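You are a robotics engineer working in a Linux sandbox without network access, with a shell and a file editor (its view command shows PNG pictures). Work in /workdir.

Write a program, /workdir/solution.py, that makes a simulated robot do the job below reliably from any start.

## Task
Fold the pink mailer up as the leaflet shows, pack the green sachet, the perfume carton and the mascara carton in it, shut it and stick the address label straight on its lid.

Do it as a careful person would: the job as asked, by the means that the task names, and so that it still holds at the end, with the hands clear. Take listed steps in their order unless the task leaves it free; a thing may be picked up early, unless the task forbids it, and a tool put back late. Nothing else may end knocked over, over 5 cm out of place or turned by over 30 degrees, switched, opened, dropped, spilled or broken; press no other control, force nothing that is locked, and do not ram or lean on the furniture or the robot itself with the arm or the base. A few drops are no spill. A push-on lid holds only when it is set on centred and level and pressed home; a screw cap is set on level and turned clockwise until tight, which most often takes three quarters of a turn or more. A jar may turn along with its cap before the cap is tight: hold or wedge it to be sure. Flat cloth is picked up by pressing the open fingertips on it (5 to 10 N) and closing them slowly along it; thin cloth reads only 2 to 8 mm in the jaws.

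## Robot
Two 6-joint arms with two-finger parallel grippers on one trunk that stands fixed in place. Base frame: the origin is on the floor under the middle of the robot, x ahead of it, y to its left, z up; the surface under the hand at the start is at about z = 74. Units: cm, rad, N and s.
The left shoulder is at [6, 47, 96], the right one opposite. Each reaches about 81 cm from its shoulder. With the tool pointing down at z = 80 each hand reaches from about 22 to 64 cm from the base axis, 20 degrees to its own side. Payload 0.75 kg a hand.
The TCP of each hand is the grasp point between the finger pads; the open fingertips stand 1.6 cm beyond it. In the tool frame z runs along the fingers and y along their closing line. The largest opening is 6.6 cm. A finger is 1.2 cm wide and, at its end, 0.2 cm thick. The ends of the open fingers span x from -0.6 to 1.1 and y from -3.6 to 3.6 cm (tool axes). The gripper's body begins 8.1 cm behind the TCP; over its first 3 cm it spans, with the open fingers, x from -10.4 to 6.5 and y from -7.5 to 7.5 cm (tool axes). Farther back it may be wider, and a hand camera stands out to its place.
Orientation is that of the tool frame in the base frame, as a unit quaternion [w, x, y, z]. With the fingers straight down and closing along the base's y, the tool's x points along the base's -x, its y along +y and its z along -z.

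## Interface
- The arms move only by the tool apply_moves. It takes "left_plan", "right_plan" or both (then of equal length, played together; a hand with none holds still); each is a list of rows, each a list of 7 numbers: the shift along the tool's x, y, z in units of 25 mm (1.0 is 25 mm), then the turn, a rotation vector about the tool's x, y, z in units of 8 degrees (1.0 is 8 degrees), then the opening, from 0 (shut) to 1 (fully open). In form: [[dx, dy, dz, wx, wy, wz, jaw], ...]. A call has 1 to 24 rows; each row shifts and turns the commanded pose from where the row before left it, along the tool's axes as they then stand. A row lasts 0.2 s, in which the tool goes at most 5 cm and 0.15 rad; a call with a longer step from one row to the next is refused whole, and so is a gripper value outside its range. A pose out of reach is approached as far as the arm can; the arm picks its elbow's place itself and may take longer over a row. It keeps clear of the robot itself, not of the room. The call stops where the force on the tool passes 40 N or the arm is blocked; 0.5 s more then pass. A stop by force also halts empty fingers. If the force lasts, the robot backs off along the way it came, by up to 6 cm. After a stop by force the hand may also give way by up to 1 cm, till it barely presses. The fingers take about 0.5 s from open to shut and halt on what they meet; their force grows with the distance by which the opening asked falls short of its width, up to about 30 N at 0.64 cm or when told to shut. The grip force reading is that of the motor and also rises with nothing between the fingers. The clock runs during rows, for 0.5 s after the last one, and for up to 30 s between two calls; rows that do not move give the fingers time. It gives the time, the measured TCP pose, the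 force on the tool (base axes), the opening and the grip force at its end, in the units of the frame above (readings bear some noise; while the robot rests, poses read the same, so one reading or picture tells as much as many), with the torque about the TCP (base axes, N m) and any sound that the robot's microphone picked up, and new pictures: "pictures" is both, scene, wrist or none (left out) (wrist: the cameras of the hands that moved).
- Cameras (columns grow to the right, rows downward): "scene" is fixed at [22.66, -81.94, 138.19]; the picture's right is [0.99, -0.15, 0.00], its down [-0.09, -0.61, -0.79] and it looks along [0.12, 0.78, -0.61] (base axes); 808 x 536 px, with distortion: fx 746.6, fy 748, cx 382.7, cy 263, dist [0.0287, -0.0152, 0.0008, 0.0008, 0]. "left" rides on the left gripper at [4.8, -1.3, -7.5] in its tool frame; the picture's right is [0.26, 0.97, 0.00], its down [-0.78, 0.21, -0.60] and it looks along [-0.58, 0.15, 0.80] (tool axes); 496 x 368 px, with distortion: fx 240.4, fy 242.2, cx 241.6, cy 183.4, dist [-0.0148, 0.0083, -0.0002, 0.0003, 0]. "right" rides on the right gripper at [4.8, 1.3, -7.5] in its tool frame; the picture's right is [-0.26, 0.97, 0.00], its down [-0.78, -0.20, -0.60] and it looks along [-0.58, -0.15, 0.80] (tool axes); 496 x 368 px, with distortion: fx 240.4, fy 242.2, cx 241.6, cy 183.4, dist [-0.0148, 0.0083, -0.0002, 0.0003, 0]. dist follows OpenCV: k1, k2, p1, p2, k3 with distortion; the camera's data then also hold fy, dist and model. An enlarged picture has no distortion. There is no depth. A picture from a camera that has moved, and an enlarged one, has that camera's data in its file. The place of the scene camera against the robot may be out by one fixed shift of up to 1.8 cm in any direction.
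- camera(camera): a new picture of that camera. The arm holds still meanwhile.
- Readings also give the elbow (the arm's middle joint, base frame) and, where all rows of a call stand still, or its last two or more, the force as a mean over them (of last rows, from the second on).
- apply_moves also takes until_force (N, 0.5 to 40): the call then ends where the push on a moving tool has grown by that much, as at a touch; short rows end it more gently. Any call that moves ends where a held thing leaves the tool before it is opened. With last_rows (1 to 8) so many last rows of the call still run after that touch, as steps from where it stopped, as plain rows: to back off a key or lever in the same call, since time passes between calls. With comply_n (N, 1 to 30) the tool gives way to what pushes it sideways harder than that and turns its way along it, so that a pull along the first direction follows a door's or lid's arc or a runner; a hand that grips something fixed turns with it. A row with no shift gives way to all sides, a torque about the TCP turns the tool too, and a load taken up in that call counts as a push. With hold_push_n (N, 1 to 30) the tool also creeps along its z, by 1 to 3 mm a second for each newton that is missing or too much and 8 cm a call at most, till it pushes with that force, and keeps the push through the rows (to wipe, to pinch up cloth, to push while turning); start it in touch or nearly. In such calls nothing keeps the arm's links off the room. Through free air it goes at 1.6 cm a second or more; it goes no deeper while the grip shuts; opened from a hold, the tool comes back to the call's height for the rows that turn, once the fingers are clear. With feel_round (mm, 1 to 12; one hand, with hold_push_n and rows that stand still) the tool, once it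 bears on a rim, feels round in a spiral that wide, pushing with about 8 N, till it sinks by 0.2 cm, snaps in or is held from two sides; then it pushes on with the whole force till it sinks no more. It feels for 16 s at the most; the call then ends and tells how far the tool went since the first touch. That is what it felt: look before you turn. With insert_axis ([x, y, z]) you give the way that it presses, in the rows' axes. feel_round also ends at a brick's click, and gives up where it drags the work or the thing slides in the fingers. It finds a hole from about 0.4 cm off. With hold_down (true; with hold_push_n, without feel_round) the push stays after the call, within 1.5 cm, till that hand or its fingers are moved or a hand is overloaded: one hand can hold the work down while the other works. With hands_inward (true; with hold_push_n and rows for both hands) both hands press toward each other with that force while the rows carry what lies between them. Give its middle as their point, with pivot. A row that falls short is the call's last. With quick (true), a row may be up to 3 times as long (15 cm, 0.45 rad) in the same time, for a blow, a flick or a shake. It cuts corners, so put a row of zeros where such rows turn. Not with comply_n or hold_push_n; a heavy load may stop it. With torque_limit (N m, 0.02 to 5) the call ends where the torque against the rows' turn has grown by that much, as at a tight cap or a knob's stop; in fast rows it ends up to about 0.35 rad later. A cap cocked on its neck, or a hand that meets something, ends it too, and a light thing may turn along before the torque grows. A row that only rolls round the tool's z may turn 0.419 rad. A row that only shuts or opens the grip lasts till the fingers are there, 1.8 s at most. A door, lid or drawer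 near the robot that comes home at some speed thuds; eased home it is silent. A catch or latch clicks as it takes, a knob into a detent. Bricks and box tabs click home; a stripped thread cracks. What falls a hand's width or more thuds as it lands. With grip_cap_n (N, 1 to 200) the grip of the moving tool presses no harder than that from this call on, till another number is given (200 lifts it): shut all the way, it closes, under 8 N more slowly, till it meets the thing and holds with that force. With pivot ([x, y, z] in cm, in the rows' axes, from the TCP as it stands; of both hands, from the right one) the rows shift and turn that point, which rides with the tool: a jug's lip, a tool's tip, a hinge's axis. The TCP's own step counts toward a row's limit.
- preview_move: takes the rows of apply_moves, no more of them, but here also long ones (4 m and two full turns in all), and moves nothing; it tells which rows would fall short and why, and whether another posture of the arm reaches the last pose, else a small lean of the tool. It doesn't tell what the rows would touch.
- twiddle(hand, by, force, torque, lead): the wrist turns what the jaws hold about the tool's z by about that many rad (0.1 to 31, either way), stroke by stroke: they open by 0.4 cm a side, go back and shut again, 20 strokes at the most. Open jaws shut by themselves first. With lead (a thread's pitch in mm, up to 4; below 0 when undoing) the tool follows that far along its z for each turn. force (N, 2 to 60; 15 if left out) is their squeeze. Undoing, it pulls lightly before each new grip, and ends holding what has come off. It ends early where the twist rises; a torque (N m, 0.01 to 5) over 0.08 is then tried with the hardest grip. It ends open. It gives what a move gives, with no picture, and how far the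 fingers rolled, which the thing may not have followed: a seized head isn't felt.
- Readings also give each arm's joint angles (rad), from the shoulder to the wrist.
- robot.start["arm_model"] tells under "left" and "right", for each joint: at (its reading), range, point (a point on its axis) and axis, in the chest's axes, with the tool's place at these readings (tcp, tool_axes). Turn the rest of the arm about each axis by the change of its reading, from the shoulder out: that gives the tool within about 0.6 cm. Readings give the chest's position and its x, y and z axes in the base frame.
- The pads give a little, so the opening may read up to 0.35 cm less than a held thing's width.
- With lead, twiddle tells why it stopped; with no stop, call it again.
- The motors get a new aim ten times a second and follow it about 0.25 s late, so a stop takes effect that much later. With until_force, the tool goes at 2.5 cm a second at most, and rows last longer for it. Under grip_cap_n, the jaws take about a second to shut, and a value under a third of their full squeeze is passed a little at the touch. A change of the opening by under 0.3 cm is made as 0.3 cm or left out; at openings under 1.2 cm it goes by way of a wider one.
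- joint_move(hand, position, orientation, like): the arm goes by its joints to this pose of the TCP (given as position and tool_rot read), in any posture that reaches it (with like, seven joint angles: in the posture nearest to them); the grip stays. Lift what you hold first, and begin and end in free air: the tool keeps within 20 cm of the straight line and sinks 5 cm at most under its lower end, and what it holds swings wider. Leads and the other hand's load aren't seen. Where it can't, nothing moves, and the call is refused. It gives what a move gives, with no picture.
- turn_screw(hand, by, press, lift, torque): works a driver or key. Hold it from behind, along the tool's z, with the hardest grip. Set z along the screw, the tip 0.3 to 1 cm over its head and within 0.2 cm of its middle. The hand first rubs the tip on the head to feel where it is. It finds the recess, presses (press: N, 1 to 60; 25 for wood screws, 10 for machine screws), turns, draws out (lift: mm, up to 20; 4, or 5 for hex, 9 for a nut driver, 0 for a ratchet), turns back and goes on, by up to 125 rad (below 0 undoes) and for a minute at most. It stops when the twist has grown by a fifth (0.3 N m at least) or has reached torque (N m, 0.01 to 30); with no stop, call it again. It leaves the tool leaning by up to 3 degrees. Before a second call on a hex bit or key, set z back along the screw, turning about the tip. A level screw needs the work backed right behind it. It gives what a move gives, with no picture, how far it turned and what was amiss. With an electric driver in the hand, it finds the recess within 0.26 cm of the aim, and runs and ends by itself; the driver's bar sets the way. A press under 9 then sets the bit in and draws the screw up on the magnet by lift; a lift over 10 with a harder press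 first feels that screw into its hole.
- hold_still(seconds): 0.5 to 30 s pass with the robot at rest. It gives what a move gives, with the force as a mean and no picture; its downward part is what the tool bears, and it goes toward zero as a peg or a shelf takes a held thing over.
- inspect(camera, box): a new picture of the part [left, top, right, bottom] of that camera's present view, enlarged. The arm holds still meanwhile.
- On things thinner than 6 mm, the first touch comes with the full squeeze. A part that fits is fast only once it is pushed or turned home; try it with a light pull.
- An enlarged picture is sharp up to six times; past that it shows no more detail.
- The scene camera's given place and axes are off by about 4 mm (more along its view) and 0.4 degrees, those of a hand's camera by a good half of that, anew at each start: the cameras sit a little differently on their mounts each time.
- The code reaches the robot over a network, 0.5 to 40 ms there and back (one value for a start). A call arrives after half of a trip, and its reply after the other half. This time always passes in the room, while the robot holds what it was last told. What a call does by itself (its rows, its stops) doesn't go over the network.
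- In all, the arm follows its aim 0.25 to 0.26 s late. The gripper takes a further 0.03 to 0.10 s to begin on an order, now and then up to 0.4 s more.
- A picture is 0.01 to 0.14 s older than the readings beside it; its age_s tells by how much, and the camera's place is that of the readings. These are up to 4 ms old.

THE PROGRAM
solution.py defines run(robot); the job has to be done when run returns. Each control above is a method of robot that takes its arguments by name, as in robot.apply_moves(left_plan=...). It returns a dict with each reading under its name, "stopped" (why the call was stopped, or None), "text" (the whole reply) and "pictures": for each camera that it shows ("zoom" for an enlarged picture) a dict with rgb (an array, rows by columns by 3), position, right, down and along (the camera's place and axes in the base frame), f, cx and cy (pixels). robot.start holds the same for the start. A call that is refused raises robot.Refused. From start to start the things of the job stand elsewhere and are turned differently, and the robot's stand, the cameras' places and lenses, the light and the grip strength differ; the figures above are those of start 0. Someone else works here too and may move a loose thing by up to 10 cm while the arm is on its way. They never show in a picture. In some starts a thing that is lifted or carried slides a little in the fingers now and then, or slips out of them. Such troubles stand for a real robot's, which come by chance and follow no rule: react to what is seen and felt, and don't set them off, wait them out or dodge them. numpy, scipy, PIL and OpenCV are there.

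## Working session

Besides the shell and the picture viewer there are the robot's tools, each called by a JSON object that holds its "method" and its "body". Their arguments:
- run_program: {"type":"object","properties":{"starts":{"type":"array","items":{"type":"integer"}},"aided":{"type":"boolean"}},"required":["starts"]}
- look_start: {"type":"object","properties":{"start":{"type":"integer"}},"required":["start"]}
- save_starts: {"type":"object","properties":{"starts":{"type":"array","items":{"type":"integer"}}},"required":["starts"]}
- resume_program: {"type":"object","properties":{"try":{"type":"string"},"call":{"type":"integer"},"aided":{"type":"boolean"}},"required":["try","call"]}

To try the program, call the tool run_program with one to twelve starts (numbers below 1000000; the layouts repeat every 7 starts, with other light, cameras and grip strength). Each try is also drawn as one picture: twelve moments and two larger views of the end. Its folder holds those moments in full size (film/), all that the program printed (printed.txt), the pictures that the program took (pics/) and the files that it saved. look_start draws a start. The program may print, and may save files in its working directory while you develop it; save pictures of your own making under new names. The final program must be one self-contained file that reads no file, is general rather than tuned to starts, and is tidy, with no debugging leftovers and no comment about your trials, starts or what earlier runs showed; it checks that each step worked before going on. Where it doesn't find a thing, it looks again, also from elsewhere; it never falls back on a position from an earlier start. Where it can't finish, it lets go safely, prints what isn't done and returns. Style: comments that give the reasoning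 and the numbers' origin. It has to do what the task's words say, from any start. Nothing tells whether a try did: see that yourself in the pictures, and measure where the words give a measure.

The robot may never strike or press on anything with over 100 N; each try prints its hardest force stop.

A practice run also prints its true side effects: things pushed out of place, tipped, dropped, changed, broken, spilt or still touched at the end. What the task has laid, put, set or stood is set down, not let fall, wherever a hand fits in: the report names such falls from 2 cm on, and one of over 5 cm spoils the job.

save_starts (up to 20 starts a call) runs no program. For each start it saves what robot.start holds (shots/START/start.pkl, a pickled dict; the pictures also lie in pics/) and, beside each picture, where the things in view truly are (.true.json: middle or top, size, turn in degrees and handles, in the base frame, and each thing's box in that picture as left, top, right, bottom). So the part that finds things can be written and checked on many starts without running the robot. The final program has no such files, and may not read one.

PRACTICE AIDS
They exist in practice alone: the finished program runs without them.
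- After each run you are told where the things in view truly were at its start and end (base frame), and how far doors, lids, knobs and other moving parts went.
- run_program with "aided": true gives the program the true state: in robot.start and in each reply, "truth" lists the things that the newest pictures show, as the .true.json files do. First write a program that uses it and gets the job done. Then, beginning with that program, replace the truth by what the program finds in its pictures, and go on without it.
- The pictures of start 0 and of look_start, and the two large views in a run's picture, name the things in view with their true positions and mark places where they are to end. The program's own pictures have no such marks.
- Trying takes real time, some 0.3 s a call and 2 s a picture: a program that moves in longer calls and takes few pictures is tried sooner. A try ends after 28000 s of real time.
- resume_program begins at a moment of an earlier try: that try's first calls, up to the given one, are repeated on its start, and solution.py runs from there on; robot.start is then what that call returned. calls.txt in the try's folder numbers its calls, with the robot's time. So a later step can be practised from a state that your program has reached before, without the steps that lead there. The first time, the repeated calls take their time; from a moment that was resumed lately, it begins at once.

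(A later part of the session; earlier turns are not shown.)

```bash
cd /workdir/runs; for s in 1 2 4; do echo start $s; grep -E "^[0-9]+ [0-9]+ (lift_side|raise_side|roll_side|lock_side|straighten)|heard" 063_start$s/log.txt | sed -E 's/<fold_side//; s/ l -[0-9.]+ [0-9.]+ [0-9.]+ F [-0-9]+ [-0-9]+ [-0-9]+ w0.0\/[0-9]+;//' | cut -c1-150 | head -36; done; ls 053_start1 054_start1; grep -h -E "^[0-9]+ " 054_start1/printed.txt | cut -c1-170 | tail -32
```

```text
start 1
83 230 straighten<achieve r -8.4 7.9 6.0 F -4 4 2 w0.0/18;  | 38.2 -0.3 1.6
84 231 straighten<achieve r -6.3 7.1 4.7 F -7 5 1 w0.0/18; F=92 | 38.3 -0.3 1.7
86 239 straighten<achieve r 6.0 12.2 12.4 F 8 -4 -1 w0.0/18; F=86 B=92 Lid=4 Rw=4 | 38.3 -0.3 1.8
109 301 lift_side r 0.3 17.7 4.1 F -2 1 0 w0.2/24; Ro=2 Rt=5 Ri=62 | 38.0 -0.0 4.0
110 303 lift_side r 0.2 14.7 9.4 F 6 -3 -3 w0.2/24; Ro=53 Rt=-1 Ri=21 | 37.9 -0.1 3.7
111 305 lift_side r 0.1 17.2 7.6 F 1 -1 2 w5.2/0; Ro=22 Ri=32 | 37.9 -0.1 3.7
112 309 lift_side r -3.7 14.0 4.0 F 1 0 -1 w0.2/25; Ro=40 Ri=9 | 37.9 -0.1 3.6
113 312 lift_side r -3.5 15.4 0.9 F -5 4 6 w0.3/24; Ro=6 Rt=75 Ri=32 | 37.9 -0.1 3.7
115 320 lift_side r -3.5 13.2 5.0 F -2 3 -3 w0.3/24; Ro=48 Rt=47 Ri=16 | 37.9 -0.1 3.6
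116 323 lift_side r -3.7 14.5 12.4 F 0 -0 -5 w5.3/0; Rt=42 Ri=26 | 37.9 -0.7 3.7
117 327 raise_side r -0.8 15.6 1.2 F -7 6 5 w0.0/18; Ro=17 Rt=45 | 37.9 -0.1 3.7
118 329 raise_side r -0.8 9.3 4.7 F -1 3 -3 w0.0/19; B=80 Ro=89 Rt=42 Ri=28 | 38.3 0.4 6.7
120 337 raise_side r -1.1 15.5 5.4 F 5 -3 -3 w4.8/0; Ro=50 | 38.3 0.4 6.6
121 341 roll_side r -0.7 7.9 5.8 F -2 3 -3 w4.8/0; Ro=90 Rt=43 Ri=38 Rfe=91 | 38.3 0.4 6.7
122 343 roll_side r -0.7 7.3 4.5 F -4 5 3 w4.5/1; Rt=59 Ri=57 Rfe=90 | 38.3 0.4 6.7
123 345 roll_side Ro=88 | 38.3 0.5 6.6
124 347 lock_side r -0.6 9.3 2.6 F 4 -6 2 w2.1/2; Ro=90 Rt=70 Ri=103 Rbe=90 | 38.3 0.1 7.7
125 349 lock_side r -0.6 9.4 2.6 F 1 -2 2 w1.4/20; B=82 Rt=67 Ri=113 | 38.3 0.2 7.5
126 351 lock_side r -0.9 9.7 0.7 F 5 -6 15 w1.8/10; Rt=68 Ri=112 | 38.2 0.1 7.6
127 352 lock_side r -0.7 9.0 2.2 F 4 -7 -3 w4.0/2; F=84 Ro=88 Rt=56 Ri=93 | 38.6 -1.1 6.0 z74.9 t6
128 354 lock_side r -0.9 9.5 2.3 F 4 -5 -2 w2.1/1; F=82 Ro=90 Rt=65 Ri=112 | 38.2 0.0 7.0 z75.0 t7
129 355 lock_side r -0.8 9.4 2.6 F -2 1 3 w1.5/24; Ri=115 | 38.2 0.2 7.0 z75.0 t6
130 357 lock_side r -1.3 9.8 0.6 F 4 -6 24 w1.8/10;  | 38.1 -0.0 7.1
131 359 lock_side r -0.8 9.1 2.4 F 5 -6 -4 w4.1/1; Ro=88 Rt=54 Ri=95 | 38.8 -1.1 7.0 z74.7 t4
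132 361 lock_side r -0.8 9.5 2.3 F 3 -4 -0 w2.4/1; Ro=90 Rt=62 Ri=112 | 38.4 -0.1 8.0 z74.7 t5
133 362 lock_side r -0.7 9.3 2.6 F 3 -5 2 w1.4/20; Ri=117 | 38.5 0.2 8.0 z74.7 t3
134 364 lock_side r -1.2 9.7 0.6 F 2 -2 24 w1.7/14; Lfe=91 Rt=65 Ri=115 | 38.4 0.1 7.3
135 366 lock_side r -0.8 9.2 2.2 F 4 -6 -4 w4.1/0;  | 38.4 1.9 10.0 z76.2 t1
137 377 raise_side r -0.7 18.7 7.3 F 2 1 3 w0.0/18; B=77 Lbe=88 | 35.6 -1.1 6.4
138 378 raise_side r -0.6 14.9 1.5 F -4 1 4 w0.0/19;  | 35.6 -1.1 6.4
139 381 raise_side r -0.7 9.5 4.6 F -2 5 1 w0.0/19; Ro=91 Rfe=97 Rbe=95 | 35.6 -1.2 6.5
141 388 raise_side r -0.8 15.6 5.5 F 2 -1 -4 w4.8/0; Ro=53 Rfe=90 Rbe=91 | 35.6 -1.1 6.4
142 392 roll_side r -0.7 7.8 6.0 F -1 4 -3 w4.8/0; Ro=90 Rfe=91 Rbe=93 | 35.6 -1.1 6.5
143 394 roll_side r -0.7 7.3 4.6 F -3 3 3 w4.5/1; Rt=45 Ri=72 Rfe=90 Rbe=91 | 35.7 -1.1 6.4
144 396 roll_side Ro=85 Rt=46 Ri=74 Rbe=88 | 35.6 -0.7 6.6
145 399 lock_side r -0.6 8.9 3.0 F 2 -5 4 w2.7/13; B=78 Ro=90 Rt=50 Ri=112 Rbe=89 | 35.7 -1.5 7.2
start 2
83 228 straighten<achieve r -8.5 7.6 5.8 F -3 4 2 w0.0/25;  | 39.2 0.0 -1.9
84 229 straighten<achieve r -6.3 6.8 4.8 F -6 5 1 w0.0/25; F=92 | 39.2 0.0 -1.9
86 237 straighten<achieve r 6.0 12.1 12.3 F 9 -4 -1 w0.0/25; F=86 B=92 Lid=4 Rw=3 | 39.2 -0.0 -2.0
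109 299 lift_side r 0.2 17.6 4.1 F -3 5 2 w0.2/32; Ro=3 Rt=6 Ri=63 | 38.9 0.2 0.9
110 301 lift_side r 0.2 14.5 9.5 F 7 -4 -3 w0.2/32; Ro=56 Rt=-2 Ri=17 | 38.9 0.2 0.7
111 304 lift_side r -0.2 16.8 7.6 F 1 -1 1 w5.3/0; Ro=24 Rt=0 Ri=30 | 38.8 0.1 0.6
112 308 lift_side r -3.9 13.8 3.9 F 0 1 -0 w0.2/26; Ro=42 Ri=8 | 38.8 0.1 0.6
113 311 lift_side r -3.6 15.5 0.6 F -5 6 5 w0.2/26; Ro=4 Rt=101 Ri=4 | 38.9 0.2 0.6
115 319 lift_side r -3.6 13.5 4.9 F -5 8 2 w0.2/26; Ro=48 Rt=54 Ri=5 | 38.9 0.2 0.7
116 322 lift_side r -3.8 14.2 12.2 F -0 0 -4 w5.3/0; Rt=58 Ri=19 | 38.9 -0.4 0.8
117 326 raise_side r -0.7 15.4 1.1 F -6 7 6 w0.0/23; Ro=15 Rt=63 | 38.9 0.2 1.3
118 328 raise_side r -0.7 9.1 4.8 F -3 4 -1 w0.0/24; B=80 Ro=90 Rt=57 Ri=21 | 39.4 0.8 4.3
120 336 raise_side r -1.1 15.4 5.3 F 4 -2 -4 w4.8/0; Ro=50 | 39.4 0.7 4.2
121 340 roll_side r -0.9 7.8 5.7 F -2 5 -2 w4.8/1; Ro=91 Ri=30 Rbe=93 | 39.4 0.7 4.4
122 342 roll_side r -0.7 7.4 4.4 F -4 5 3 w4.5/1; Rt=67 Ri=49 Rfe=94 Rbe=95 | 39.4 0.7 4.4
123 344 roll_side Ro=87 Rt=71 Rfe=93 Rbe=90 | 39.4 1.1 4.1
124 347 lock_side r -0.8 8.9 2.6 F 0 0 1 w2.2/2; B=81 Ro=89 Rt=69 Ri=103 Rfe=89 | 39.3 0.9 5.0
125 348 lock_side r -1.0 9.2 2.4 F 4 -6 -0 w2.2/2; Ri=104 | 39.2 0.6 5.2
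126 349 lock_side r -0.9 9.1 2.9 F 3 -4 5 w1.3/32; Ro=90 Rt=65 Ri=114 | 39.2 0.8 5.0 z74.4 t2
127 350 lock_side r -1.1 9.5 0.9 F 4 -6 17 w1.7/10; B=82 Rt=70 Ri=110 | 39.0 0.6 5.2
128 352 lock_side r -1.1 8.8 2.2 F 4 -6 -4 w4.0/1; F=84 Ro=88 Rt=67 Ri=83 | 39.3 -0.5 4.0 z74.9 t6
129 354 lock_side r -0.9 9.0 2.7 F 4 -8 0 w2.2/9; F=82 Ro=91 Rt=70 Ri=104 Rfe=92 Rbe=92 | 39.1 0.7 6.0 z75.1 t8
130 356 lock_side r -0.9 8.9 3.1 F 1 -3 6 w1.3/30; Rt=68 Ri=112 Rfe=90 Rbe=90 | 39.2 1.0 5.0 z75.2 t7
131 358 lock_side r -1.4 9.4 0.8 F 3 -5 22 w1.7/13; Lfe=90 Lbe=89 Rt=71 Ri=109 | 38.9 0.7 5.4
132 359 lock_side r -1.6 9.6 0.6 F -2 3 5 w2.6/0; Rt=69 | 38.9 0.7 5.5
135 372 lock_side r -1.1 8.1 2.8 F -4 7 2 w3.4/0;  | 39.1 1.5 4.4
136 373 lock_side r -1.0 9.3 2.5 F 3 -4 -0 w2.3/0;  | 39.1 1.6 4.5
137 374 lock_side r -0.9 9.1 2.8 F 3 -4 4 w1.3/33; Rt=64 Ri=116 | 39.1 1.5 5.0 z74.3 t1
138 375 lock_side r -1.1 9.4 0.9 F 5 -5 16 w1.7/10; Rt=73 Ri=108 | 39.0 1.5 4.9
139 377 lock_side r -1.0 8.6 2.5 F 3 -7 -3 w4.0/0; Ro=90 Rt=70 | 38.9 1.7 4.6
140 379 lock_side r -0.9 9.3 2.5 F 3 -3 0 w2.4/0;  | 39.0 1.6 4.6
141 380 lock_side r -0.8 9.3 2.7 F 3 -5 3 w1.3/32; Rt=65 Ri=115 | 39.0 1.4 5.0 z74.3 t1
142 382 lock_side r -1.0 9.6 0.9 F 2 -3 23 w1.6/13; Rt=74 Ri=106 | 38.9 1.3 5.0
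143 383 lock_side r -1.1 8.6 2.4 F 5 -7 -3 w4.0/0;  | 39.0 2.0 4.4
144 385 lock_side r -1.0 9.4 2.4 F 3 -6 -1 w2.2/0; Ri=105 | 38.9 1.6 4.8
145 387 lock_side r -0.9 9.2 2.8 F 3 -3 4 w1.3/32; Rt=69 Ri=111 | 39.0 1.5 6.0 z74.4 t2
start 4
96 260 straighten<achieve r -8.7 7.8 6.0 F -3 7 1 w0.0/26;  | 39.6 0.4 -4.8
97 262 straighten<achieve r -6.3 7.2 4.8 F -5 6 2 w0.0/26; F=92 | 39.6 0.4 -4.8
99 270 straighten<achieve r 6.2 12.1 12.1 F 8 -6 -3 w0.0/26; F=86 B=92 Lid=3 Rw=3 | 39.6 0.4 -4.8
121 329 lift_side r 0.0 17.4 4.2 F -2 2 2 w0.2/33; Ro=11 Rt=8 Ri=50 | 39.8 0.2 -2.9
122 332 lift_side r -0.2 14.3 8.9 F 7 -10 -10 w0.2/33; Ro=56 Rt=-1 Ri=15 | 39.6 0.1 -4.1
123 333 lift_side r -0.7 16.8 7.5 F -5 3 2 w5.3/0; Ro=24 Rt=0 Ri=23 | 39.5 0.2 -5.1
127 350 lift_side r 0.0 17.0 4.1 F -3 3 2 w0.2/33; Ro=17 Rt=7 Ri=45 | 39.4 0.3 -5.3
128 352 lift_side r -0.3 14.2 8.6 F 7 -10 -12 w0.2/33; Lo=3 Ro=56 Rt=-1 Ri=15 | 39.3 0.1 -6.0 z74.5 t2
129 355 lift_side r 0.1 17.1 7.6 F 5 -2 -4 w5.2/0; Lo=1 Ro=26 Rt=0 Ri=23 | 39.1 0.1 -7.2
130 359 lift_side r -3.8 13.9 3.7 F 0 2 4 w0.2/33; Ro=39 Rt=3 Ri=6 | 39.2 0.1 -7.2
131 363 lift_side r -3.7 15.4 0.7 F -3 8 6 w0.2/33; Ro=4 Rt=92 Ri=13 | 39.2 0.1 -7.0
133 371 lift_side r -3.6 13.5 4.8 F -4 9 1 w0.2/33; Ro=46 Rt=56 Ri=8 | 39.2 0.1 -7.2
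134 374 lift_side r -3.8 14.5 12.1 F -0 0 -4 w5.2/0; Rt=53 Ri=16 | 39.1 -0.4 -7.1
135 378 raise_side r -0.8 15.5 0.8 F -4 8 6 w0.0/23; Ro=14 Rt=65 | 39.3 0.1 -6.6
136 380 raise_side r -0.8 9.0 4.9 F -3 7 2 w0.0/23; B=78 Ro=86 Rt=53 Ri=18 | 40.1 1.0 -4.3
138 388 raise_side r -1.0 15.5 5.3 F 3 -3 -5 w4.8/0; Ro=49 | 40.1 1.0 -4.3
139 393 roll_side r -0.7 7.7 5.7 F 1 3 -4 w4.8/1; F=85 Ro=91 Rt=54 Ri=24 Rfe=100 Rbe=95 | 40.2 1.0 -4.0
140 396 roll_side r -0.7 7.2 4.5 F -3 7 3 w4.4/1; B=79 Rt=68 Ri=48 Rbe=98 | 40.2 1.0 -4.0
141 398 roll_side Rfe=96 | 40.2 1.0 -3.9
142 401 lock_side r -0.6 8.4 3.2 F -2 4 2 w2.4/8; Ro=90 Rt=57 Ri=108 Rfe=91 Rbe=91 | 40.1 1.1 -3.1
143 402 lock_side r -0.5 8.5 3.3 F -2 5 1 w2.4/4;  | 40.1 1.1 -3.1
144 402 lock_side r -0.8 8.9 2.9 F 4 -9 2 w2.4/3; B=80 Rt=59 Ri=110 Rfe=90 Rbe=89 | 39.9 0.8 -2.6
145 404 lock_side r -0.9 9.1 2.9 F 1 -5 4 w1.3/33; Ri=121 | 39.9 1.0 -2.8
146 405 lock_side r -1.3 9.5 0.6 F 3 -6 16 w1.7/8; B=81 Lfe=88 Ri=120 | 39.8 0.8 -3.4
147 407 lock_side r -1.0 8.8 2.3 F 4 -8 -4 w4.0/0; F=84 Ro=88 Ri=91 | 39.9 -0.3 -5.0 z74.8 t6
148 409 lock_side r -1.1 9.4 2.3 F 3 -8 -1 w2.1/3; F=81 Ro=90 Rt=69 Ri=106 | 39.9 0.7 -3.0 z74.4 t2
149 410 lock_side r -1.1 9.0 3.0 F -1 -0 4 w1.2/32; Rt=65 Ri=115 | 40.0 1.0 -3.0 z74.6 t3
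150 412 lock_side r -1.4 9.3 0.6 F 2 -4 22 w1.7/11; Lbe=86 | 39.9 0.9 -3.6
151 414 lock_side r -1.1 8.8 2.3 F 3 -8 -4 w4.0/1; Ro=88 Rt=61 Ri=90 | 39.9 -0.3 -2.0 z74.5 t3
152 416 lock_side r -1.1 9.3 2.5 F 1 -2 -2 w2.1/1; B=82 Ro=90 Rt=71 Ri=103 | 40.4 0.7 -3.0 z74.2 t1
153 418 lock_side r -1.1 9.1 2.7 F 2 -5 4 w1.3/34; Rt=62 Ri=117 | 40.5 0.9 -3.0 z74.3 t1
154 419 lock_side r -1.5 9.4 0.6 F 4 -5 25 w1.7/13; F=82 Rt=70 Ri=110 | 40.3 0.7 -3.5
155 421 lock_side r -1.1 8.8 2.3 F 4 -8 -3 w4.0/0;  | 42.0 2.2 -12.0 z76.6 t6
053_start1:
calls.txt
film
film.png
hist2.pkl
log.pkl
pic135.pkl
pic141.pkl
pic142.pkl
pic148.pkl
pic149.pkl
pic155.pkl
pic156.pkl
pic161.pkl
pic170.pkl
pic175.pkl
pic183.pkl
pic193.pkl
pic195.pkl
pics
printed.txt
solution.py

054_start1:
calls.txt
film
film.png
hist2.pkl
log.pkl
pic135.pkl
pic141.pkl
pic142.pkl
pic147.pkl
pic148.pkl
pic157.pkl
pic161.pkl
pic170.pkl
pics
printed.txt
solution.py
137 305.9 l -0.4 19.5 1.1 F -9 23 9 w6.6/0; r -1.2 3.1 0.3 F -5 16 24 w0.0/19;  | 38.5 0.7 2.0
138 308.0 l -0.1 18.8 3.9 F -4 18 1 w6.6/1; r -1.2 3.0 0.3 F -6 19 24 w0.0/19; Lt=12 Li=14 | 38.7 0.6 1.4
139 310.1 l -0.8 14.2 7.0 F -4 4 1 w6.6/0; r -1.1 2.7 0.3 F -1 6 21 w0.0/19; Lt=-1 Li=24 | 38.7 0.8 1.4
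140 312.1 l -0.6 11.0 7.7 F -4 5 0 w6.6/0; r -1.1 2.7 0.3 F -4 8 21 w0.0/19;  | 38.7 0.8 1.4
141 314.8 l -0.3 18.7 8.6 F -2 -0 -4 w6.6/0; r -1.3 2.9 1.7 F 2 -1 -4 w0.0/19; F=88 B=88 Li=24 Lfe?89 Lbe?91 Lw=3 Ro=90 Rt=82 Ri=97 Rfe?90 Rbe=90 | 38.6 0.7 1.3
142 315.7 l -0.2 19.8 8.2 F 1 -2 2 w6.6/0; r -1.0 2.8 2.7 F 0 1 -4 w0.0/19; F=88 B=88 Li=24 Lfe?89 Lbe?91 Lw=3 Ro=90 Rt=82 Ri=97 Rfe?90 Rbe=90 | 38.6 0.7 1.3
143 317.3 r -1.0 2.8 0.4 F -5 6 15 w0.0/20;  | 38.6 0.7 1.3
144 319.4 l -0.4 17.3 2.3 F -4 6 2 w6.6/1; r -1.0 2.8 0.3 F -5 11 22 w0.0/19; Lt=3 Li=31 | 38.7 0.7 1.5
145 321.6 l -0.4 14.5 5.9 F 0 3 -4 w6.6/0; r -0.9 2.6 0.3 F -4 8 22 w0.0/19; Lo=14 Lt=9 Li=46 | 38.7 0.8 1.4
146 323.3 l -0.3 11.6 7.5 F -4 8 1 w6.6/1; r -0.9 2.7 0.3 F -4 7 20 w0.0/19; Lo=26 Lt=14 Li=72 | 38.7 0.8 1.4
147 326.0 l -0.1 18.8 8.6 F 0 0 -3 w6.6/0; r -1.0 2.8 1.8 F -0 -1 -4 w0.0/19; F=88 B=88 Lo=8 Li=34 Lfe?89 Lbe?91 Lw=3 Ro=90 Rt=82 Ri=97 Rfe?90 Rbe=90 | 38.7 0.7 1.4
148 326.9 l -0.3 18.8 10.6 F -1 1 -4 w6.6/0; r -1.1 2.7 2.6 F -0 -1 -4 w0.0/19; F=88 B=88 Lo?8 Li=34 Lfe?89 Lbe?91 Lw=3 Ro=90 Rt=82 Ri=97 Rfe?90 Rbe=90 | 38.7 0.7 1.4
149 328.7 l -0.2 20.5 8.2 F 1 -2 3 w6.6/0; r -1.0 2.7 0.3 F -2 4 16 w0.0/19;  | 38.7 0.7 1.4
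150 331.6 l 0.0 17.3 4.4 F -3 2 0 w0.2/24; r -1.0 2.7 0.3 F -2 3 19 w0.0/19; Lo=12 Lt=6 Li=50 | 38.7 0.8 1.4
151 333.8 l -0.4 14.2 9.2 F 9 -8 -10 w0.2/24; Lo=58 Lt=-2 Li=13 | 38.5 0.9 3.0 z74.3 t1
152 337.2 l -4.0 13.6 4.6 F 1 0 3 w5.3/0; Lo=26 Lt=1 Li=25 | 38.4 1.1 3.4
153 339.6 Lo=44 Lt=-4 Li=8 | 38.4 1.1 3.4
154 343.1 l -2.3 15.8 1.3 F 2 8 3 w0.4/22; B=86 Lo=7 Lt=66 Li=35 | 39.0 0.7 -0.2
156 351.0 l -3.1 13.7 5.2 F 0 7 -0 w0.3/19; B=88 Lo=47 Lt=40 Li=21 | 38.8 0.8 1.5
157 353.7 l -3.7 14.3 12.4 F -0 1 -5 w5.3/0; F=88 B=88 Lo?25 Lt=36 Li=21 Lfe=89 Lbe?91 Lw=8 Ro=90 Rt=82 Ri=97 Rfe?90 Rbe?90 | 38.8 0.8 1.6
158 357.0 l -1.1 15.5 1.2 F -8 10 7 w0.0/19; Lo=17 Lt=47 | 38.8 0.8 1.4
159 359.1 l -0.9 9.2 4.9 F -1 3 -4 w0.0/19; Lo=88 Lt=36 Li=22 | 39.3 0.2 -1.1
161 367.0 l -1.2 15.3 5.6 F 3 -3 -5 w4.8/0; F=88 B=88 Lo=49 Lt=36 Li=22 Lfe=90 Lbe=91 Lw?8 Ro=90 Rt=82 Ri=97 Rfe?90 Rbe?90 | 39.3 0.2 -1.0
162 369.7 l -1.1 7.8 6.1 F -3 5 -3 w4.9/1; Lo=90 Lt=42 Li=31 | 39.3 0.2 -0.9
163 372.1 l -0.9 7.4 4.9 F -4 4 2 w4.7/1; Lt=63 Li=48 | 39.4 0.2 -0.9
164 374.6 r -2.9 14.2 10.9 F 5 -6 -2 w0.0/19; Lo=87 Lt=64 Li=50 | 39.4 -0.1 -1.0
165 376.5 l -0.9 8.8 2.9 F 5 -6 3 w2.6/13; Lo=90 Lt=90 Li=73 | 39.4 0.4 -1.9
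166 377.8 l -0.9 9.2 2.9 F 5 -5 5 w1.3/24; Lt=68 Li=112 | 39.4 0.1 -2.4
167 379.3 l -1.2 9.6 1.1 F 2 -3 18 w1.7/9; Lt=82 Li=98 | 39.2 0.4 -2.2
168 383.0 l -1.2 8.3 5.5 F 3 -4 -1 w4.3/0; Lbe=90 | 39.2 -0.2 -2.3
169 385.0 l -2.3 9.4 2.6 F 2 -1 5 w3.7/0; F=89 | 39.0 1.0 -3.0 z76.0 t12
170 386.9 l -1.3 12.3 9.4 F 6 -2 -4 w4.6/0; F?89 B?88 Lo=90 Lt=82 Li=98 Lfe=90 Lbe=90 Lw=8 Ro=90 Rt=82 Ri=97 Rfe?90 Rbe?90 | 40.1 1.4 3.1
```

```bash
cd /workdir/runs; for s in 0 1 2 3 4 5 6; do echo start $s; grep -E "^[0-9]+ [0-9]+ (raise_back|raise_front|straighten|pry<raise_front)" 063_start$s/log.txt | sed -E 's/<achieve//' | cut -c1-170 | awk -v s=$s 's<2 || /B=1[3-9]|F=1[3-9]|straighten.* [FB]=/'; grep -A1 -E "^[0-9]+ [0-9]+ straighten" 063_start$s/log.txt | tail -1 | cut -c1-150; done
```

```text
start 0
30 99 raise_back l 16.1 16.3 10.8 F 1 -0 1 w6.6/0; r 0.2 -3.1 3.4 F -1 3 1 w0.0/24;  | 38.6 1.4 -1.8
31 103 raise_back l 15.9 15.5 10.0 F 6 -2 -2 w6.6/0;  | 38.6 1.4 -1.8
32 107 raise_back l 18.2 11.6 2.7 F 3 -1 -0 w6.5/0; r -0.1 -2.7 0.2 F -2 2 2 w0.0/24;  | 38.6 1.5 -1.8
42 143 raise_back l 16.3 15.9 12.0 F -2 0 2 w6.6/0; r -0.0 -3.1 3.2 F -3 7 3 w0.0/24;  | 38.1 1.4 -2.5
43 147 raise_back l 16.1 15.3 11.4 F 7 -2 -3 w6.6/0;  | 38.1 1.4 -2.5
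44 151 raise_back l 16.4 6.8 2.8 F -7 6 4 w6.5/0; r -0.1 -2.9 0.2 F -3 5 16 w0.0/23;  | 38.1 1.5 -2.5
45 155 raise_back l -0.5 8.4 10.0 F 6 0 -3 w6.6/1; B=103 Lid=6 Lw=32 | 38.0 1.5 -2.7
46 158 raise_back l 3.3 6.7 10.8 F 3 5 12 w0.2/30; B=105 Lid=2 Lw=9 | 38.3 1.0 -5.3
47 159 raise_back r 0.1 -2.8 1.1 F 2 -9 -4 w0.0/24; B=107 Lid=1 Lw=8 | 38.3 0.6 -4.8
48 161 raise_back r -4.6 20.0 5.2 F 0 -5 -3 w0.0/24;  | 38.3 0.6 -4.7
49 163 raise_back l -0.9 6.1 8.9 F 4 -2 1 w0.2/30; Lid=-2 Lw=5 | 37.7 0.2 -2.6
50 164 raise_back l -2.8 6.0 7.0 F 4 -2 10 w0.2/31; Lid=5 Lbe=-5 | 37.5 0.1 -3.0
52 173 raise_back l 6.8 6.0 11.2 F -5 3 7 w0.2/30; B=88 Lid=-2 Lo=3 Lbe=-1 Lw=7 | 39.0 -0.8 0.0 z74.6 t3
55 187 raise_front l -9.9 -1.8 4.8 F -4 8 1 w6.4/0; r 1.9 7.3 3.2 F -3 4 2 w0.0/24; B=82 Lfe=1 | 39.1 -0.8 0.1
56 189 pry<raise_front l -9.9 -1.9 0.6 F -1 0 2 w6.4/0; r 1.7 7.5 0.2 F -5 3 17 w0.0/23;  | 39.1 -0.8 0.2
57 192 pry<raise_front l -8.3 -1.7 0.5 F -14 6 -2 w6.6/6; r 1.8 7.5 0.2 F 6 2 16 w0.0/24; F=8 | 39.2 -0.7 -0.2
58 194 pry<raise_front l -7.7 -1.5 2.3 F -13 8 -3 w6.6/6; r 1.8 7.5 0.2 F 4 3 17 w0.0/23; F=26 | 39.3 -0.8 -0.6
59 196 pry<raise_front l -2.7 -1.9 4.8 F -10 10 2 w6.4/2; r 1.8 7.4 0.2 F 1 4 18 w0.0/23; F=84 | 39.4 -0.7 -0.9
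60 196 pry<raise_front l -2.4 -1.9 4.8 F -10 11 2 w6.4/2; F=88 | 39.4 -0.7 -0.9
61 198 raise_front l 0.1 -1.3 3.4 F -11 15 15 w2.0/1; r 1.9 7.4 0.2 F 3 2 17 w0.0/24; F=144 B=80 Lfe=-16 Rfe=-16 | 39.8 -0.6 -3.4
99 292 straighten l -1.3 3.1 0.2 F -3 1 21 w0.0/23; r -8.8 7.7 6.2 F -2 6 1 w0.0/23;  | 39.3 -1.0 -4.2
100 294 straighten r -6.5 6.9 5.0 F -4 5 0 w0.0/23; F=91 | 39.3 -1.0 -4.2
102 302 straighten r 5.8 12.3 12.4 F 7 -4 -2 w0.0/24; F=86 B=92 Lid=4 Rw=4 | 39.3 -1.0 -4.2
104 311 park<withdraw l -1.9 20.2 15.2 F 0 0 -4 w3.3/0; r -2.2 23.2 17.0 F 5 -3 -1 w6.6/0; Rw=2 | 39.2 -0.9 -4.2
start 1
27 82 raise_back l 16.1 15.6 11.8 F 1 -1 2 w6.6/0; r 0.2 -3.0 3.1 F -2 5 2 w0.0/19;  | 37.4 0.6 0.2
28 86 raise_back l 16.1 15.0 11.5 F 4 -1 0 w6.6/0;  | 37.4 0.6 0.2
29 90 raise_back l 16.3 6.6 2.8 F -7 7 5 w6.5/0; r 0.1 -2.8 0.3 F -4 8 20 w0.0/18;  | 37.5 0.7 0.3
30 94 raise_back l -0.9 7.8 9.8 F 6 -2 -5 w6.6/1; B=107 Lid=5 | 37.4 0.7 0.0
31 97 raise_back l 2.2 5.3 10.8 F 3 -3 7 w0.2/24; B=109 Lid=-2 Lw=5 | 37.4 0.7 0.2
32 98 raise_back r 0.1 -2.8 1.0 F 3 -7 -4 w0.0/19;  | 37.4 0.7 0.0
33 100 raise_back r -4.3 20.0 5.3 F 2 -5 -3 w0.0/20;  | 37.4 0.7 0.2
34 102 raise_back l -1.4 5.5 9.0 F 3 -3 5 w0.2/24; B=129 | 37.2 0.9 -0.4
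35 103 raise_back l -3.0 5.7 7.0 F 2 -1 11 w0.2/24; Lid=6 Lbe=-4 | 36.9 1.0 -0.5
37 112 raise_back l 6.7 5.6 11.4 F -4 2 7 w0.2/24; B=90 Lid=-4 Lo=2 Lbe=-1 Lw=9 | 38.4 0.3 4.0 z74.4 t2
40 126 raise_front l -9.9 -2.1 5.6 F -4 10 1 w6.4/0; r 2.1 7.5 3.1 F -5 3 2 w0.0/19; B=82 Lid=-1 | 38.5 0.3 4.4
41 128 pry<raise_front l -10.0 -2.0 0.9 F -0 -1 2 w6.4/0; r 2.0 7.5 0.2 F -4 3 20 w0.0/19;  | 38.5 0.4 4.6
42 130 pry<raise_front l -8.0 -1.8 0.7 F -10 -1 -2 w6.6/5; r 2.0 7.5 0.2 F 8 -0 17 w0.0/19; F=13 | 38.6 0.4 4.4
43 132 pry<raise_front l -6.3 -2.1 3.5 F -9 3 -2 w6.5/3; r 2.0 7.5 0.2 F 3 1 17 w0.0/18; F=48 | 38.6 0.4 4.3
44 134 pry<raise_front l -2.6 -2.1 4.9 F -11 11 2 w6.5/2; r 2.0 7.5 0.2 F 5 -2 17 w0.0/19; F=86 | 38.6 0.4 4.1
45 136 raise_front l 0.0 -1.5 3.7 F -9 16 15 w2.0/1; r 2.1 7.5 0.2 F 1 -0 15 w0.0/19; F=144 B=80 Lfe=-16 Rfe=-16 | 38.8 0.5 2.8
83 230 straighten l -1.3 2.9 0.2 F 0 -1 19 w0.0/18; r -8.4 7.9 6.0 F -4 4 2 w0.0/18;  | 38.2 -0.3 1.6
84 231 straighten r -6.3 7.1 4.7 F -7 5 1 w0.0/18; F=92 | 38.3 -0.3 1.7
86 239 straighten r 6.0 12.2 12.4 F 8 -4 -1 w0.0/18; F=86 B=92 Lid=4 Rw=4 | 38.3 -0.3 1.8
88 248 park<withdraw l -1.9 20.0 15.3 F -1 -1 -4 w3.3/0; r -2.1 23.3 17.0 F 4 -1 -1 w6.6/0; Rw=2 | 38.2 -0.2 1.9
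start 2
35 101 raise_back l -3.0 5.5 7.0 F 3 -2 9 w0.2/26; B=139 Lid=6 Lbe=-4 | 38.3 1.1 -4.5
45 134 raise_front l 0.0 -1.8 3.6 F -10 13 13 w2.0/1; r 2.1 7.5 0.3 F 0 1 16 w0.0/25; F=143 B=80 Lfe=-15 Rfe=-15 | 39.8 0.7 -0.6
84 229 straighten r -6.3 6.8 4.8 F -6 5 1 w0.0/25; F=92 | 39.2 0.0 -1.9
86 237 straighten r 6.0 12.1 12.3 F 9 -4 -1 w0.0/25; F=86 B=92 Lid=4 Rw=3 | 39.2 -0.0 -2.0
88 246 park<withdraw l -1.9 20.0 15.2 F -1 -0 -3 w3.3/0; r -2.0 23.1 17.0 F 6 -3 -0 w6.6/0; Rw=2 | 39.1 0.1 -1.8
start 3
55 160 raise_front l 0.1 -1.6 3.6 F -11 16 14 w2.0/1; r 1.8 7.8 0.1 F -0 1 15 w0.0/15; F=144 B=80 Rfe=-17 | 40.4 -1.1 -0.9
95 259 straighten r -6.3 7.1 5.0 F -5 4 1 w0.0/16; F=92 | 39.9 -1.4 -1.7
97 267 straighten r 5.8 12.2 12.5 F 7 -4 -1 w0.0/16; F=86 B=92 Lid=4 Rw=4 | 39.9 -1.4 -1.7
99 276 park<withdraw l -1.9 20.0 15.2 F -0 0 -3 w3.3/0; r -2.4 23.2 17.1 F 5 -2 -1 w6.6/0; Rw=2 | 39.9 -1.4 -1.7
start 4
48 134 raise_back l -3.0 5.4 7.1 F 4 -1 11 w0.2/33; B=139 Lid=5 Lbe=-4 | 38.5 1.4 -7.5
58 166 raise_front l -0.1 -1.6 3.4 F -8 9 13 w2.1/2; r 2.2 7.6 0.2 F 4 2 15 w0.0/26; F=144 B=80 Lfe=-17 Rfe=-17 | 40.1 0.6 -3.5
97 262 straighten r -6.3 7.2 4.8 F -5 6 2 w0.0/26; F=92 | 39.6 0.4 -4.8
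99 270 straighten r 6.2 12.1 12.1 F 8 -6 -3 w0.0/26; F=86 B=92 Lid=3 Rw=3 | 39.6 0.4 -4.8
101 279 park<withdraw l -1.9 19.9 15.1 F -0 -1 -4 w3.3/0; r -2.0 23.3 17.2 F 6 -4 -0 w6.6/0; Rw=2 | 39.6 0.4 -4.8
start 5
42 128 raise_front l -0.2 -1.9 3.6 F -10 16 13 w2.0/0; r 1.9 7.7 0.1 F 3 3 17 w0.0/26; F=142 B=80 Lfe=-12 Rfe=-12 | 39.5 0.4 -1.3
81 224 straighten r -6.3 7.0 4.9 F -5 4 2 w0.0/25; F=92 | 39.0 0.0 -2.0
83 233 straighten r 6.4 13.2 12.0 F 9 -1 -3 w0.0/25; F=85 B=92 Lid=1 Rw=5 | 39.4 0.3 1.1
85 242 park<withdraw l -1.9 19.6 15.4 F -0 0 -4 w3.2/0; r -2.3 23.4 17.2 F 6 -4 -2 w6.6/0; Rw=2 | 39.3 0.5 1.2
start 6
39 116 raise_back l -1.5 5.4 9.1 F 4 -4 1 w0.2/33; B=130 | 38.3 1.3 -4.4
50 150 raise_front l -0.0 -1.4 3.6 F -8 11 14 w2.0/0; r 1.8 7.7 0.2 F -0 2 16 w0.0/26; F=142 B=81 Lfe=-12 Rfe=-12 | 40.4 0.9 -3.4
89 248 straighten r -6.2 7.1 5.1 F -4 6 2 w0.0/23; F=92 | 39.9 0.5 -4.3
91 256 straighten r 6.0 12.3 12.6 F 8 -5 -2 w0.0/22; F=86 B=92 Lid=3 Rw=3 | 39.9 0.5 -4.4
93 265 park<withdraw l -2.1 20.2 15.1 F 1 0 -3 w3.3/0; r -2.1 23.2 17.4 F 5 -4 -1 w6.6/0; Rw=2 | 39.8 0.6 -4.3
```

```bash
cd /workdir/runs; for s in 0 3 5 6; do echo start $s; grep -B3 -A1 -m1 "!! .*stopped in row" 063_start$s/log.txt | cut -c1-420; done; echo; sed -n 50,57p 063_start0/log.txt | cut -c1-420; grep -c "" 063_start0/calls.txt; sed -n 13,14p 063_start0/calls.txt | cut -c1-600; cat ../dev/sim.py | head -120
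```

```text
start 0
12 44 lift_edge<crease_front l -9.9 3.0 4.7 F -2 4 2 w6.6/0; r 4.4 -0.5 2.7 F -6 6 2 w0.0/24;  | 38.3 1.6 -0.2
   LOOK 0.3s pose err 0.0 -0.3 -0.4 |  | unseen []
13 46 pry<lift_edge l -10.1 3.5 0.1 F -4 5 5 w6.6/0; r 4.4 -0.6 0.2 F -7 8 22 w0.0/24;  | 38.4 1.7 -0.1
  !! ['stopped in row 8 (right hand): the force on the tool passed its limit at 40 N (the readings are from after the stop); the commanded pose is now the measured one']
14 49 pry<lift_edge l -8.2 2.9 1.6 F -0 -0 2 w6.6/0; r 4.4 -0.6 0.3 F 3 -3 -1 w0.0/24;  | 38.5 1.7 -0.2
start 3
9 31 lift_edge<crease_front l -9.7 2.9 4.7 F -3 7 2 w6.6/0; r 4.5 -0.6 3.0 F -7 5 4 w0.0/15;  | 38.9 0.8 1.5
   LOOK 0.3s pose err -0.2 0.0 -0.3 |  | unseen []
10 33 pry<lift_edge l -9.7 3.1 0.3 F -2 2 6 w6.6/0; r 4.4 -0.5 0.2 F 2 -1 17 w0.0/15;  | 38.9 0.8 1.5
  !! ['stopped in row 5 (right hand): the force on the tool passed its limit at 40 N (the readings are from after the stop); the commanded pose is now the measured one']
11 34 pry<lift_edge l -8.5 3.3 0.3 F 0 1 1 w6.6/0; r 4.3 -0.6 0.2 F 1 0 2 w0.0/15;  | 39.0 0.8 1.4
start 5
11 36 pry<lift_edge l -9.9 3.3 0.3 F -1 2 3 w6.6/0; r 4.3 -0.5 0.1 F -6 5 19 w0.0/26;  | 38.1 1.2 -1.8
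12 38 pry<lift_edge l -8.3 3.7 0.6 F -15 5 -5 w6.6/2; r 4.3 -0.5 0.2 F 6 4 19 w0.0/26; F=3 | 38.1 1.2 -2.0
13 40 pry<lift_edge l -7.7 3.7 3.1 F -13 6 -2 w6.6/1; r 4.3 -0.5 0.2 F 5 2 18 w0.0/26; F=27 | 38.1 1.2 -2.0
  !! ['stopped in row 2 (right hand): the force on the tool passed its limit at 40 N (the readings are from after the stop); the commanded pose is now the measured one']
14 41 lift_edge<crease_front l -7.6 3.9 3.1 F -3 4 -1 w6.6/0; r 4.4 -0.6 0.2 F 3 -2 0 w0.0/26; F=8 | 38.3 1.2 -1.7
start 6
9 31 lift_edge<crease_front l -10.0 3.0 4.5 F -2 5 3 w6.5/0; r 4.4 -0.4 2.8 F -5 6 3 w0.0/25;  | 38.2 1.3 -1.4
   LOOK 0.3s pose err 0.2 -0.1 -0.1 |  | unseen []
10 34 pry<lift_edge l -9.8 3.1 0.4 F -4 4 7 w6.6/1; r 4.3 -0.5 0.3 F -6 5 20 w0.0/24;  | 38.2 1.3 -1.4
  !! ['stopped in row 5 (right hand): the force on the tool passed its limit at 40 N (the readings are from after the stop); the commanded pose is now the measured one']
11 35 pry<lift_edge l -8.5 3.4 0.3 F 2 -4 6 w6.6/1; r 4.4 -0.5 0.3 F 2 -1 -1 w0.0/24;  | 38.3 1.3 -1.6

== mark job1 call 29 t 93.9
30 99 raise_back<achieve l 16.1 16.3 10.8 F 1 -0 1 w6.6/0; r 0.2 -3.1 3.4 F -1 3 1 w0.0/24;  | 38.6 1.4 -1.8
31 103 raise_back<achieve l 15.9 15.5 10.0 F 6 -2 -2 w6.6/0;  | 38.6 1.4 -1.8
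   LOOK 0.3s pose err 0.1 -0.3 -0.3 |  | unseen []
  !! ['stopped in row 18 (left hand): the force on the tool passed its limit at 40 N (the readings are from after the stop); the commanded pose is now the measured one']
32 107 raise_back<achieve l 18.2 11.6 2.7 F 3 -1 -0 w6.5/0; r -0.1 -2.7 0.2 F -2 2 2 w0.0/24;  | 38.6 1.5 -1.8
>> trouble with the back wall: stopped in row 18 (left hand): the force on the tool passed its limit at 40 N (the readings are from after the stop); the commanded pose is now the measured one
33 109 back_off<withdraw l 17.5 15.9 6.3 F 8 -2 -4 w6.6/0; r -3.3 -2.0 4.7 F 3 -8 -4 w2.0/0;  | 38.1 1.2 -1.3
253
13 46.4 s apply_moves
14 48.9 s apply_moves
"""offline check: python dev/sim.py script.py [layout] ; prints reach, singularity and clearances of every play()"""
import sys,json,glob
for f in ('p1_motion','p2_model','p3_view','p4_belief','p4b_things','p5_rig','p5b_park','p6_fold','p7_shut','p8_goods','p9_job','d_truth'): exec(compile(open(f'/workdir/dev/{f}.py').read(),f,'exec'))
def boxes(jaw):
    B={'rail':((-3.6,-7.5,-10.3),(2.5,7.5,-7.5)),'cube':((2.5,-2.4,-9.2),(6.2,2.4,-6.8)),'brkt':((-11.5,-2.5,-14),(-6.5,2.5,-9.5)),'arm':((-6.5,-1.5,-15),(-3,1.5,-12)),'motor':((-3.3,-3.3,-22),(3.3,3.3,-10))}
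    for s in(1,-1):
        for z0,z1,hx,y in((-1.5,-.3,1.15,1.25),(-2.8,-1.5,1.5,1.75),(-4,-2.8,1.9,2.15),(-7.5,-4,2.5,2.5)):
            a,b=sorted((s*(3.3*jaw+.2),s*(3.3*jaw+y))); B[f'fin{s}{z0}']=((.2-hx,a,z0),(.2+hx,b,z1))
    return B
def cloud(lo,hi,d=1.0): return np.array(list(product(*[np.linspace(a,b,max(2,int((b-a)/d)+1)) for a,b in zip(lo,hi)])))
def sdf(P,lo,hi):
    q=np.abs(P-(vec(*lo)+hi)/2)-(vec(*hi)-lo)/2; return (norm(np.maximum(q,0),axis=1)+np.minimum(q.max(1),0)).min()
GRID=[]
for o,(n,off) in zip(OUTLINE,SIDES):
    g=cloud(o.min(0),o.max(0),.6); g=g[(g@n.T>=off-.02).all(1)]; GRID.append(np.r_[np.unique(g,axis=0),o])
OBS={'stand':cloud((10,-50,80),(17.5,50,83.3),2),'block':cloud((26,-40,76.4),(54,-26.5,76.4),2),'cartons':cloud((29,-39,78.1),(44,-28,78.1),1.5),'sachet':cloud((45,-37,76),(51,-29,82.4),1.5),'feeder':cloud((31,32,74),(54,46,81.5),2),'leaflet':cloud((66,-20,74),(66,20,74),2)}
SHORT={n:(n[0].upper() if n[0] in 'lr' and ' ' in n else '')+{'front':'F','back':'B','lid':'Lid','flap':'Flap','outer':'o','top':'t','inner':'i','front ear':'fe','back ear':'be','wing':'w','floor':''}[n.split(' ',1)[1] if ' ' in n else n] for n in NAMES}
class Fake:
    class Refused(Exception): pass
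    def __init__(s): s.start=pickle.load(open(f'/workdir/shots/{LAY}/start.pkl','rb'))
LAY=int(sys.argv[1]); FIRST=int(sys.argv[2]) if len(sys.argv)>2 else 0; LAST=int(sys.argv[3]) if len(sys.argv)>3 else 99
TRUTH={t['name']:t for f in glob.glob(f'/workdir/shots/{LAY}/pics/*.true.json') for t in (lambda d:d if isinstance(d,list) else d['things'])(json.load(open(f)))}
class Sim(Rig):
    fake=0
    def __init__(s,robot):
        s.track={h:[] for h in HANDS}; s.t=0; s.way={}; super().__init__(robot)
        m=TRUTH['pink mailer']; s.belief.x[:3]=*m['centre'][:2],rad(m['yaw']+90)
    def pose(s,h): return (s.way[h].tip,s.way[h].R) if h in s.way else super().pose(h)
    def width(s,h): return s.fake
    def add_row(s,h,tip,R,jaw,push):
        super().add_row(h,tip,R,jaw,push); s.track[h]+=[(tip,R,jaw,s.q[h],s.rows[h][-1][:2])]*(len(s.rows[h])-len(s.track[h]))
    def pause(s,n):
        super().pause(n)
        for h in HANDS: w=s.way[h]; s.track[h]+=[(w.tip,w.R,w.jaw,s.q[h],s.rows[h][-1][:2] if s.rows[h] else 0)]*(len(s.rows[h])-len(s.track[h]))
    def call(s,name,**k): s.t+=k.get('seconds',0); return {'stopped':None,'text':''}
    def look(s,**k): s.play(); s.t+=1; s.belief.worked={}
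    def glance(s,**k): s.play(); s.t+=1; return {'left':None,'right':None,'scene':None}
    def play(s,*a,**k):
        s.pause(0)
        n=len(s.rows['left']); s.t+=n*.2+.5*np.ceil(n/24); R,t=placed(s.belief.x[BOX]); before=getattr(s,'shape',s.belief.x[BOX].copy()); s.shape=s.belief.x[BOX].copy()
        out={}
        def note(key,d,i):
            if d<out.get(key,(9,))[0]: out[key]=(d,i)
        for i in sorted(set(list(range(0,n,2))+[n-1])) if n and not s.quiet else []:
            for h in HANDS:
                tip,A,jaw,q,C=s.track[h][i]; p=tip-A@TIP; Bx=boxes(jaw); loc=lambda P:(P-p)@A
                note(h[0]+' q5',abs(q[4])*3,i); note(h[0]+' q2',(1.2-q[1])*30,i); note(h[0]+' reach',60-norm(p-HAND*A[:,2]-SHOULDER[h])-1,i); note(h[0]+' q46',(3.03-max(abs(q[3]),abs(q[5])))*6,i)
                if i: note(h[0]+' qdot',3-10*abs(q-s.track[h][i-1][3]).max()+1,i)
                o=HANDS[h=='left']; t2,A2,j2,_,C2=s.track[o][i]; other=np.concatenate([cloud(*b,2) for b in boxes(j2).values()])@A2.T+t2-A2@TIP
                oc=((other-t2+A2@TIP)@A2@C2[1].T+C2[0]-C[0])@C[1]
                for nm,(lo,hi) in Bx.items():
                    nm=nm[:3] if nm[:3]=='fin' else nm
                    note(f'{h[0]} {nm}-table',(cloud(lo,hi,99)@A.T+p)[:,2].min()-74+(.6 if nm=='fin' else 0),i)
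                    if h=='left': note(f'l {nm}-other',sdf(loc(other),lo,hi),i); note(f'l {nm}-cmd',sdf(oc,lo,hi)-.5,i)
                    for on,P in OBS.items(): note(f'{h[0]} {nm}-{on}',sdf(loc(P),lo,hi),i)
                    if i==n-1 or s.whole:
                        for j in range(17):
                            if abs(R[j,2,2])<.999 or t[j,2]>75: note(f'{h[0]} {nm}-{SHORT[NAMES[j]]}',sdf(loc(GRID[j]@R[j].T+t[j]),lo,hi)-.15,i)
        fr=sys._getframe(1); fr=fr.f_back if fr.f_code.co_name in('look','glance') else fr
        if any(d<0.8 for d,i in out.values()): print(f'{fr.f_code.co_name}:{fr.f_lineno}<{fr.f_back.f_code.co_name} rows {n}',' '.join(f'[{k} {d:.1f}@{i}]' for k,(d,i) in out.items() if d<0.8))
        if n: s.command={h:s.rows[h][-1][:2] for h in HANDS}
        s.jaw={h:s.way[h].jaw for h in HANDS}
        s.rows={h:[] for h in HANDS}; s.track={h:[] for h in HANDS}
    whole=True
def calibrate(rig):
    for place, lean in CALIBRATION_POSES:
        rig.plan({hand: [rig.at(hand, place, lean, 1, frame=(rig.frame()[0], np.eye(3)))] for hand in HANDS}); rig.play()
def check_pinch(*a): pass
def holds_label(rig): return True
def locate_good(views,good,shapes=None):
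    t=TRUTH[good.name]; size,level=good.shapes[0]; RIG.fake=size[0]
    return Sight(vec(*t['centre'][:2],74+level+size[2]),rad((t['yaw']+45)%90-45),size)
def locate_label(*a):
    t=TRUTH['address label']; return vec(*t['centre'][:2],rad(t['yaw']+90))
def is_packed(rig,good):
    place,lean=((-0.5, 6, 13), (90, 0, 0))
    rig.plan({"right": [rig.at("right", (-2, 16, 15), lean, 1), rig.at("right", place, lean, 1)]}); rig.play(); return True
_stick=stick_label; STUCK=[]
def stick_label(rig): _stick(rig); STUCK.append(1)
def label_on_lid(rig): return vec(0,0,0) if STUCK else None
_lock=lock_side
def lock_side(rig,hand):
    c=rig.clicks; play=rig.play
    def p(*a,**k):
        if k.get('grip_cap_n')==200: rig.clicks+=2
        play(*a,**k)
    rig.play=p; _lock(rig,hand); del rig.play
RIG=Sim(Fake())
for i,(name,step) in enumerate(JOB):
    if i>LAST: break
    Sim.quiet=i<FIRST
    step(RIG); print('==',i,name,'t %.0f'%RIG.t)
```

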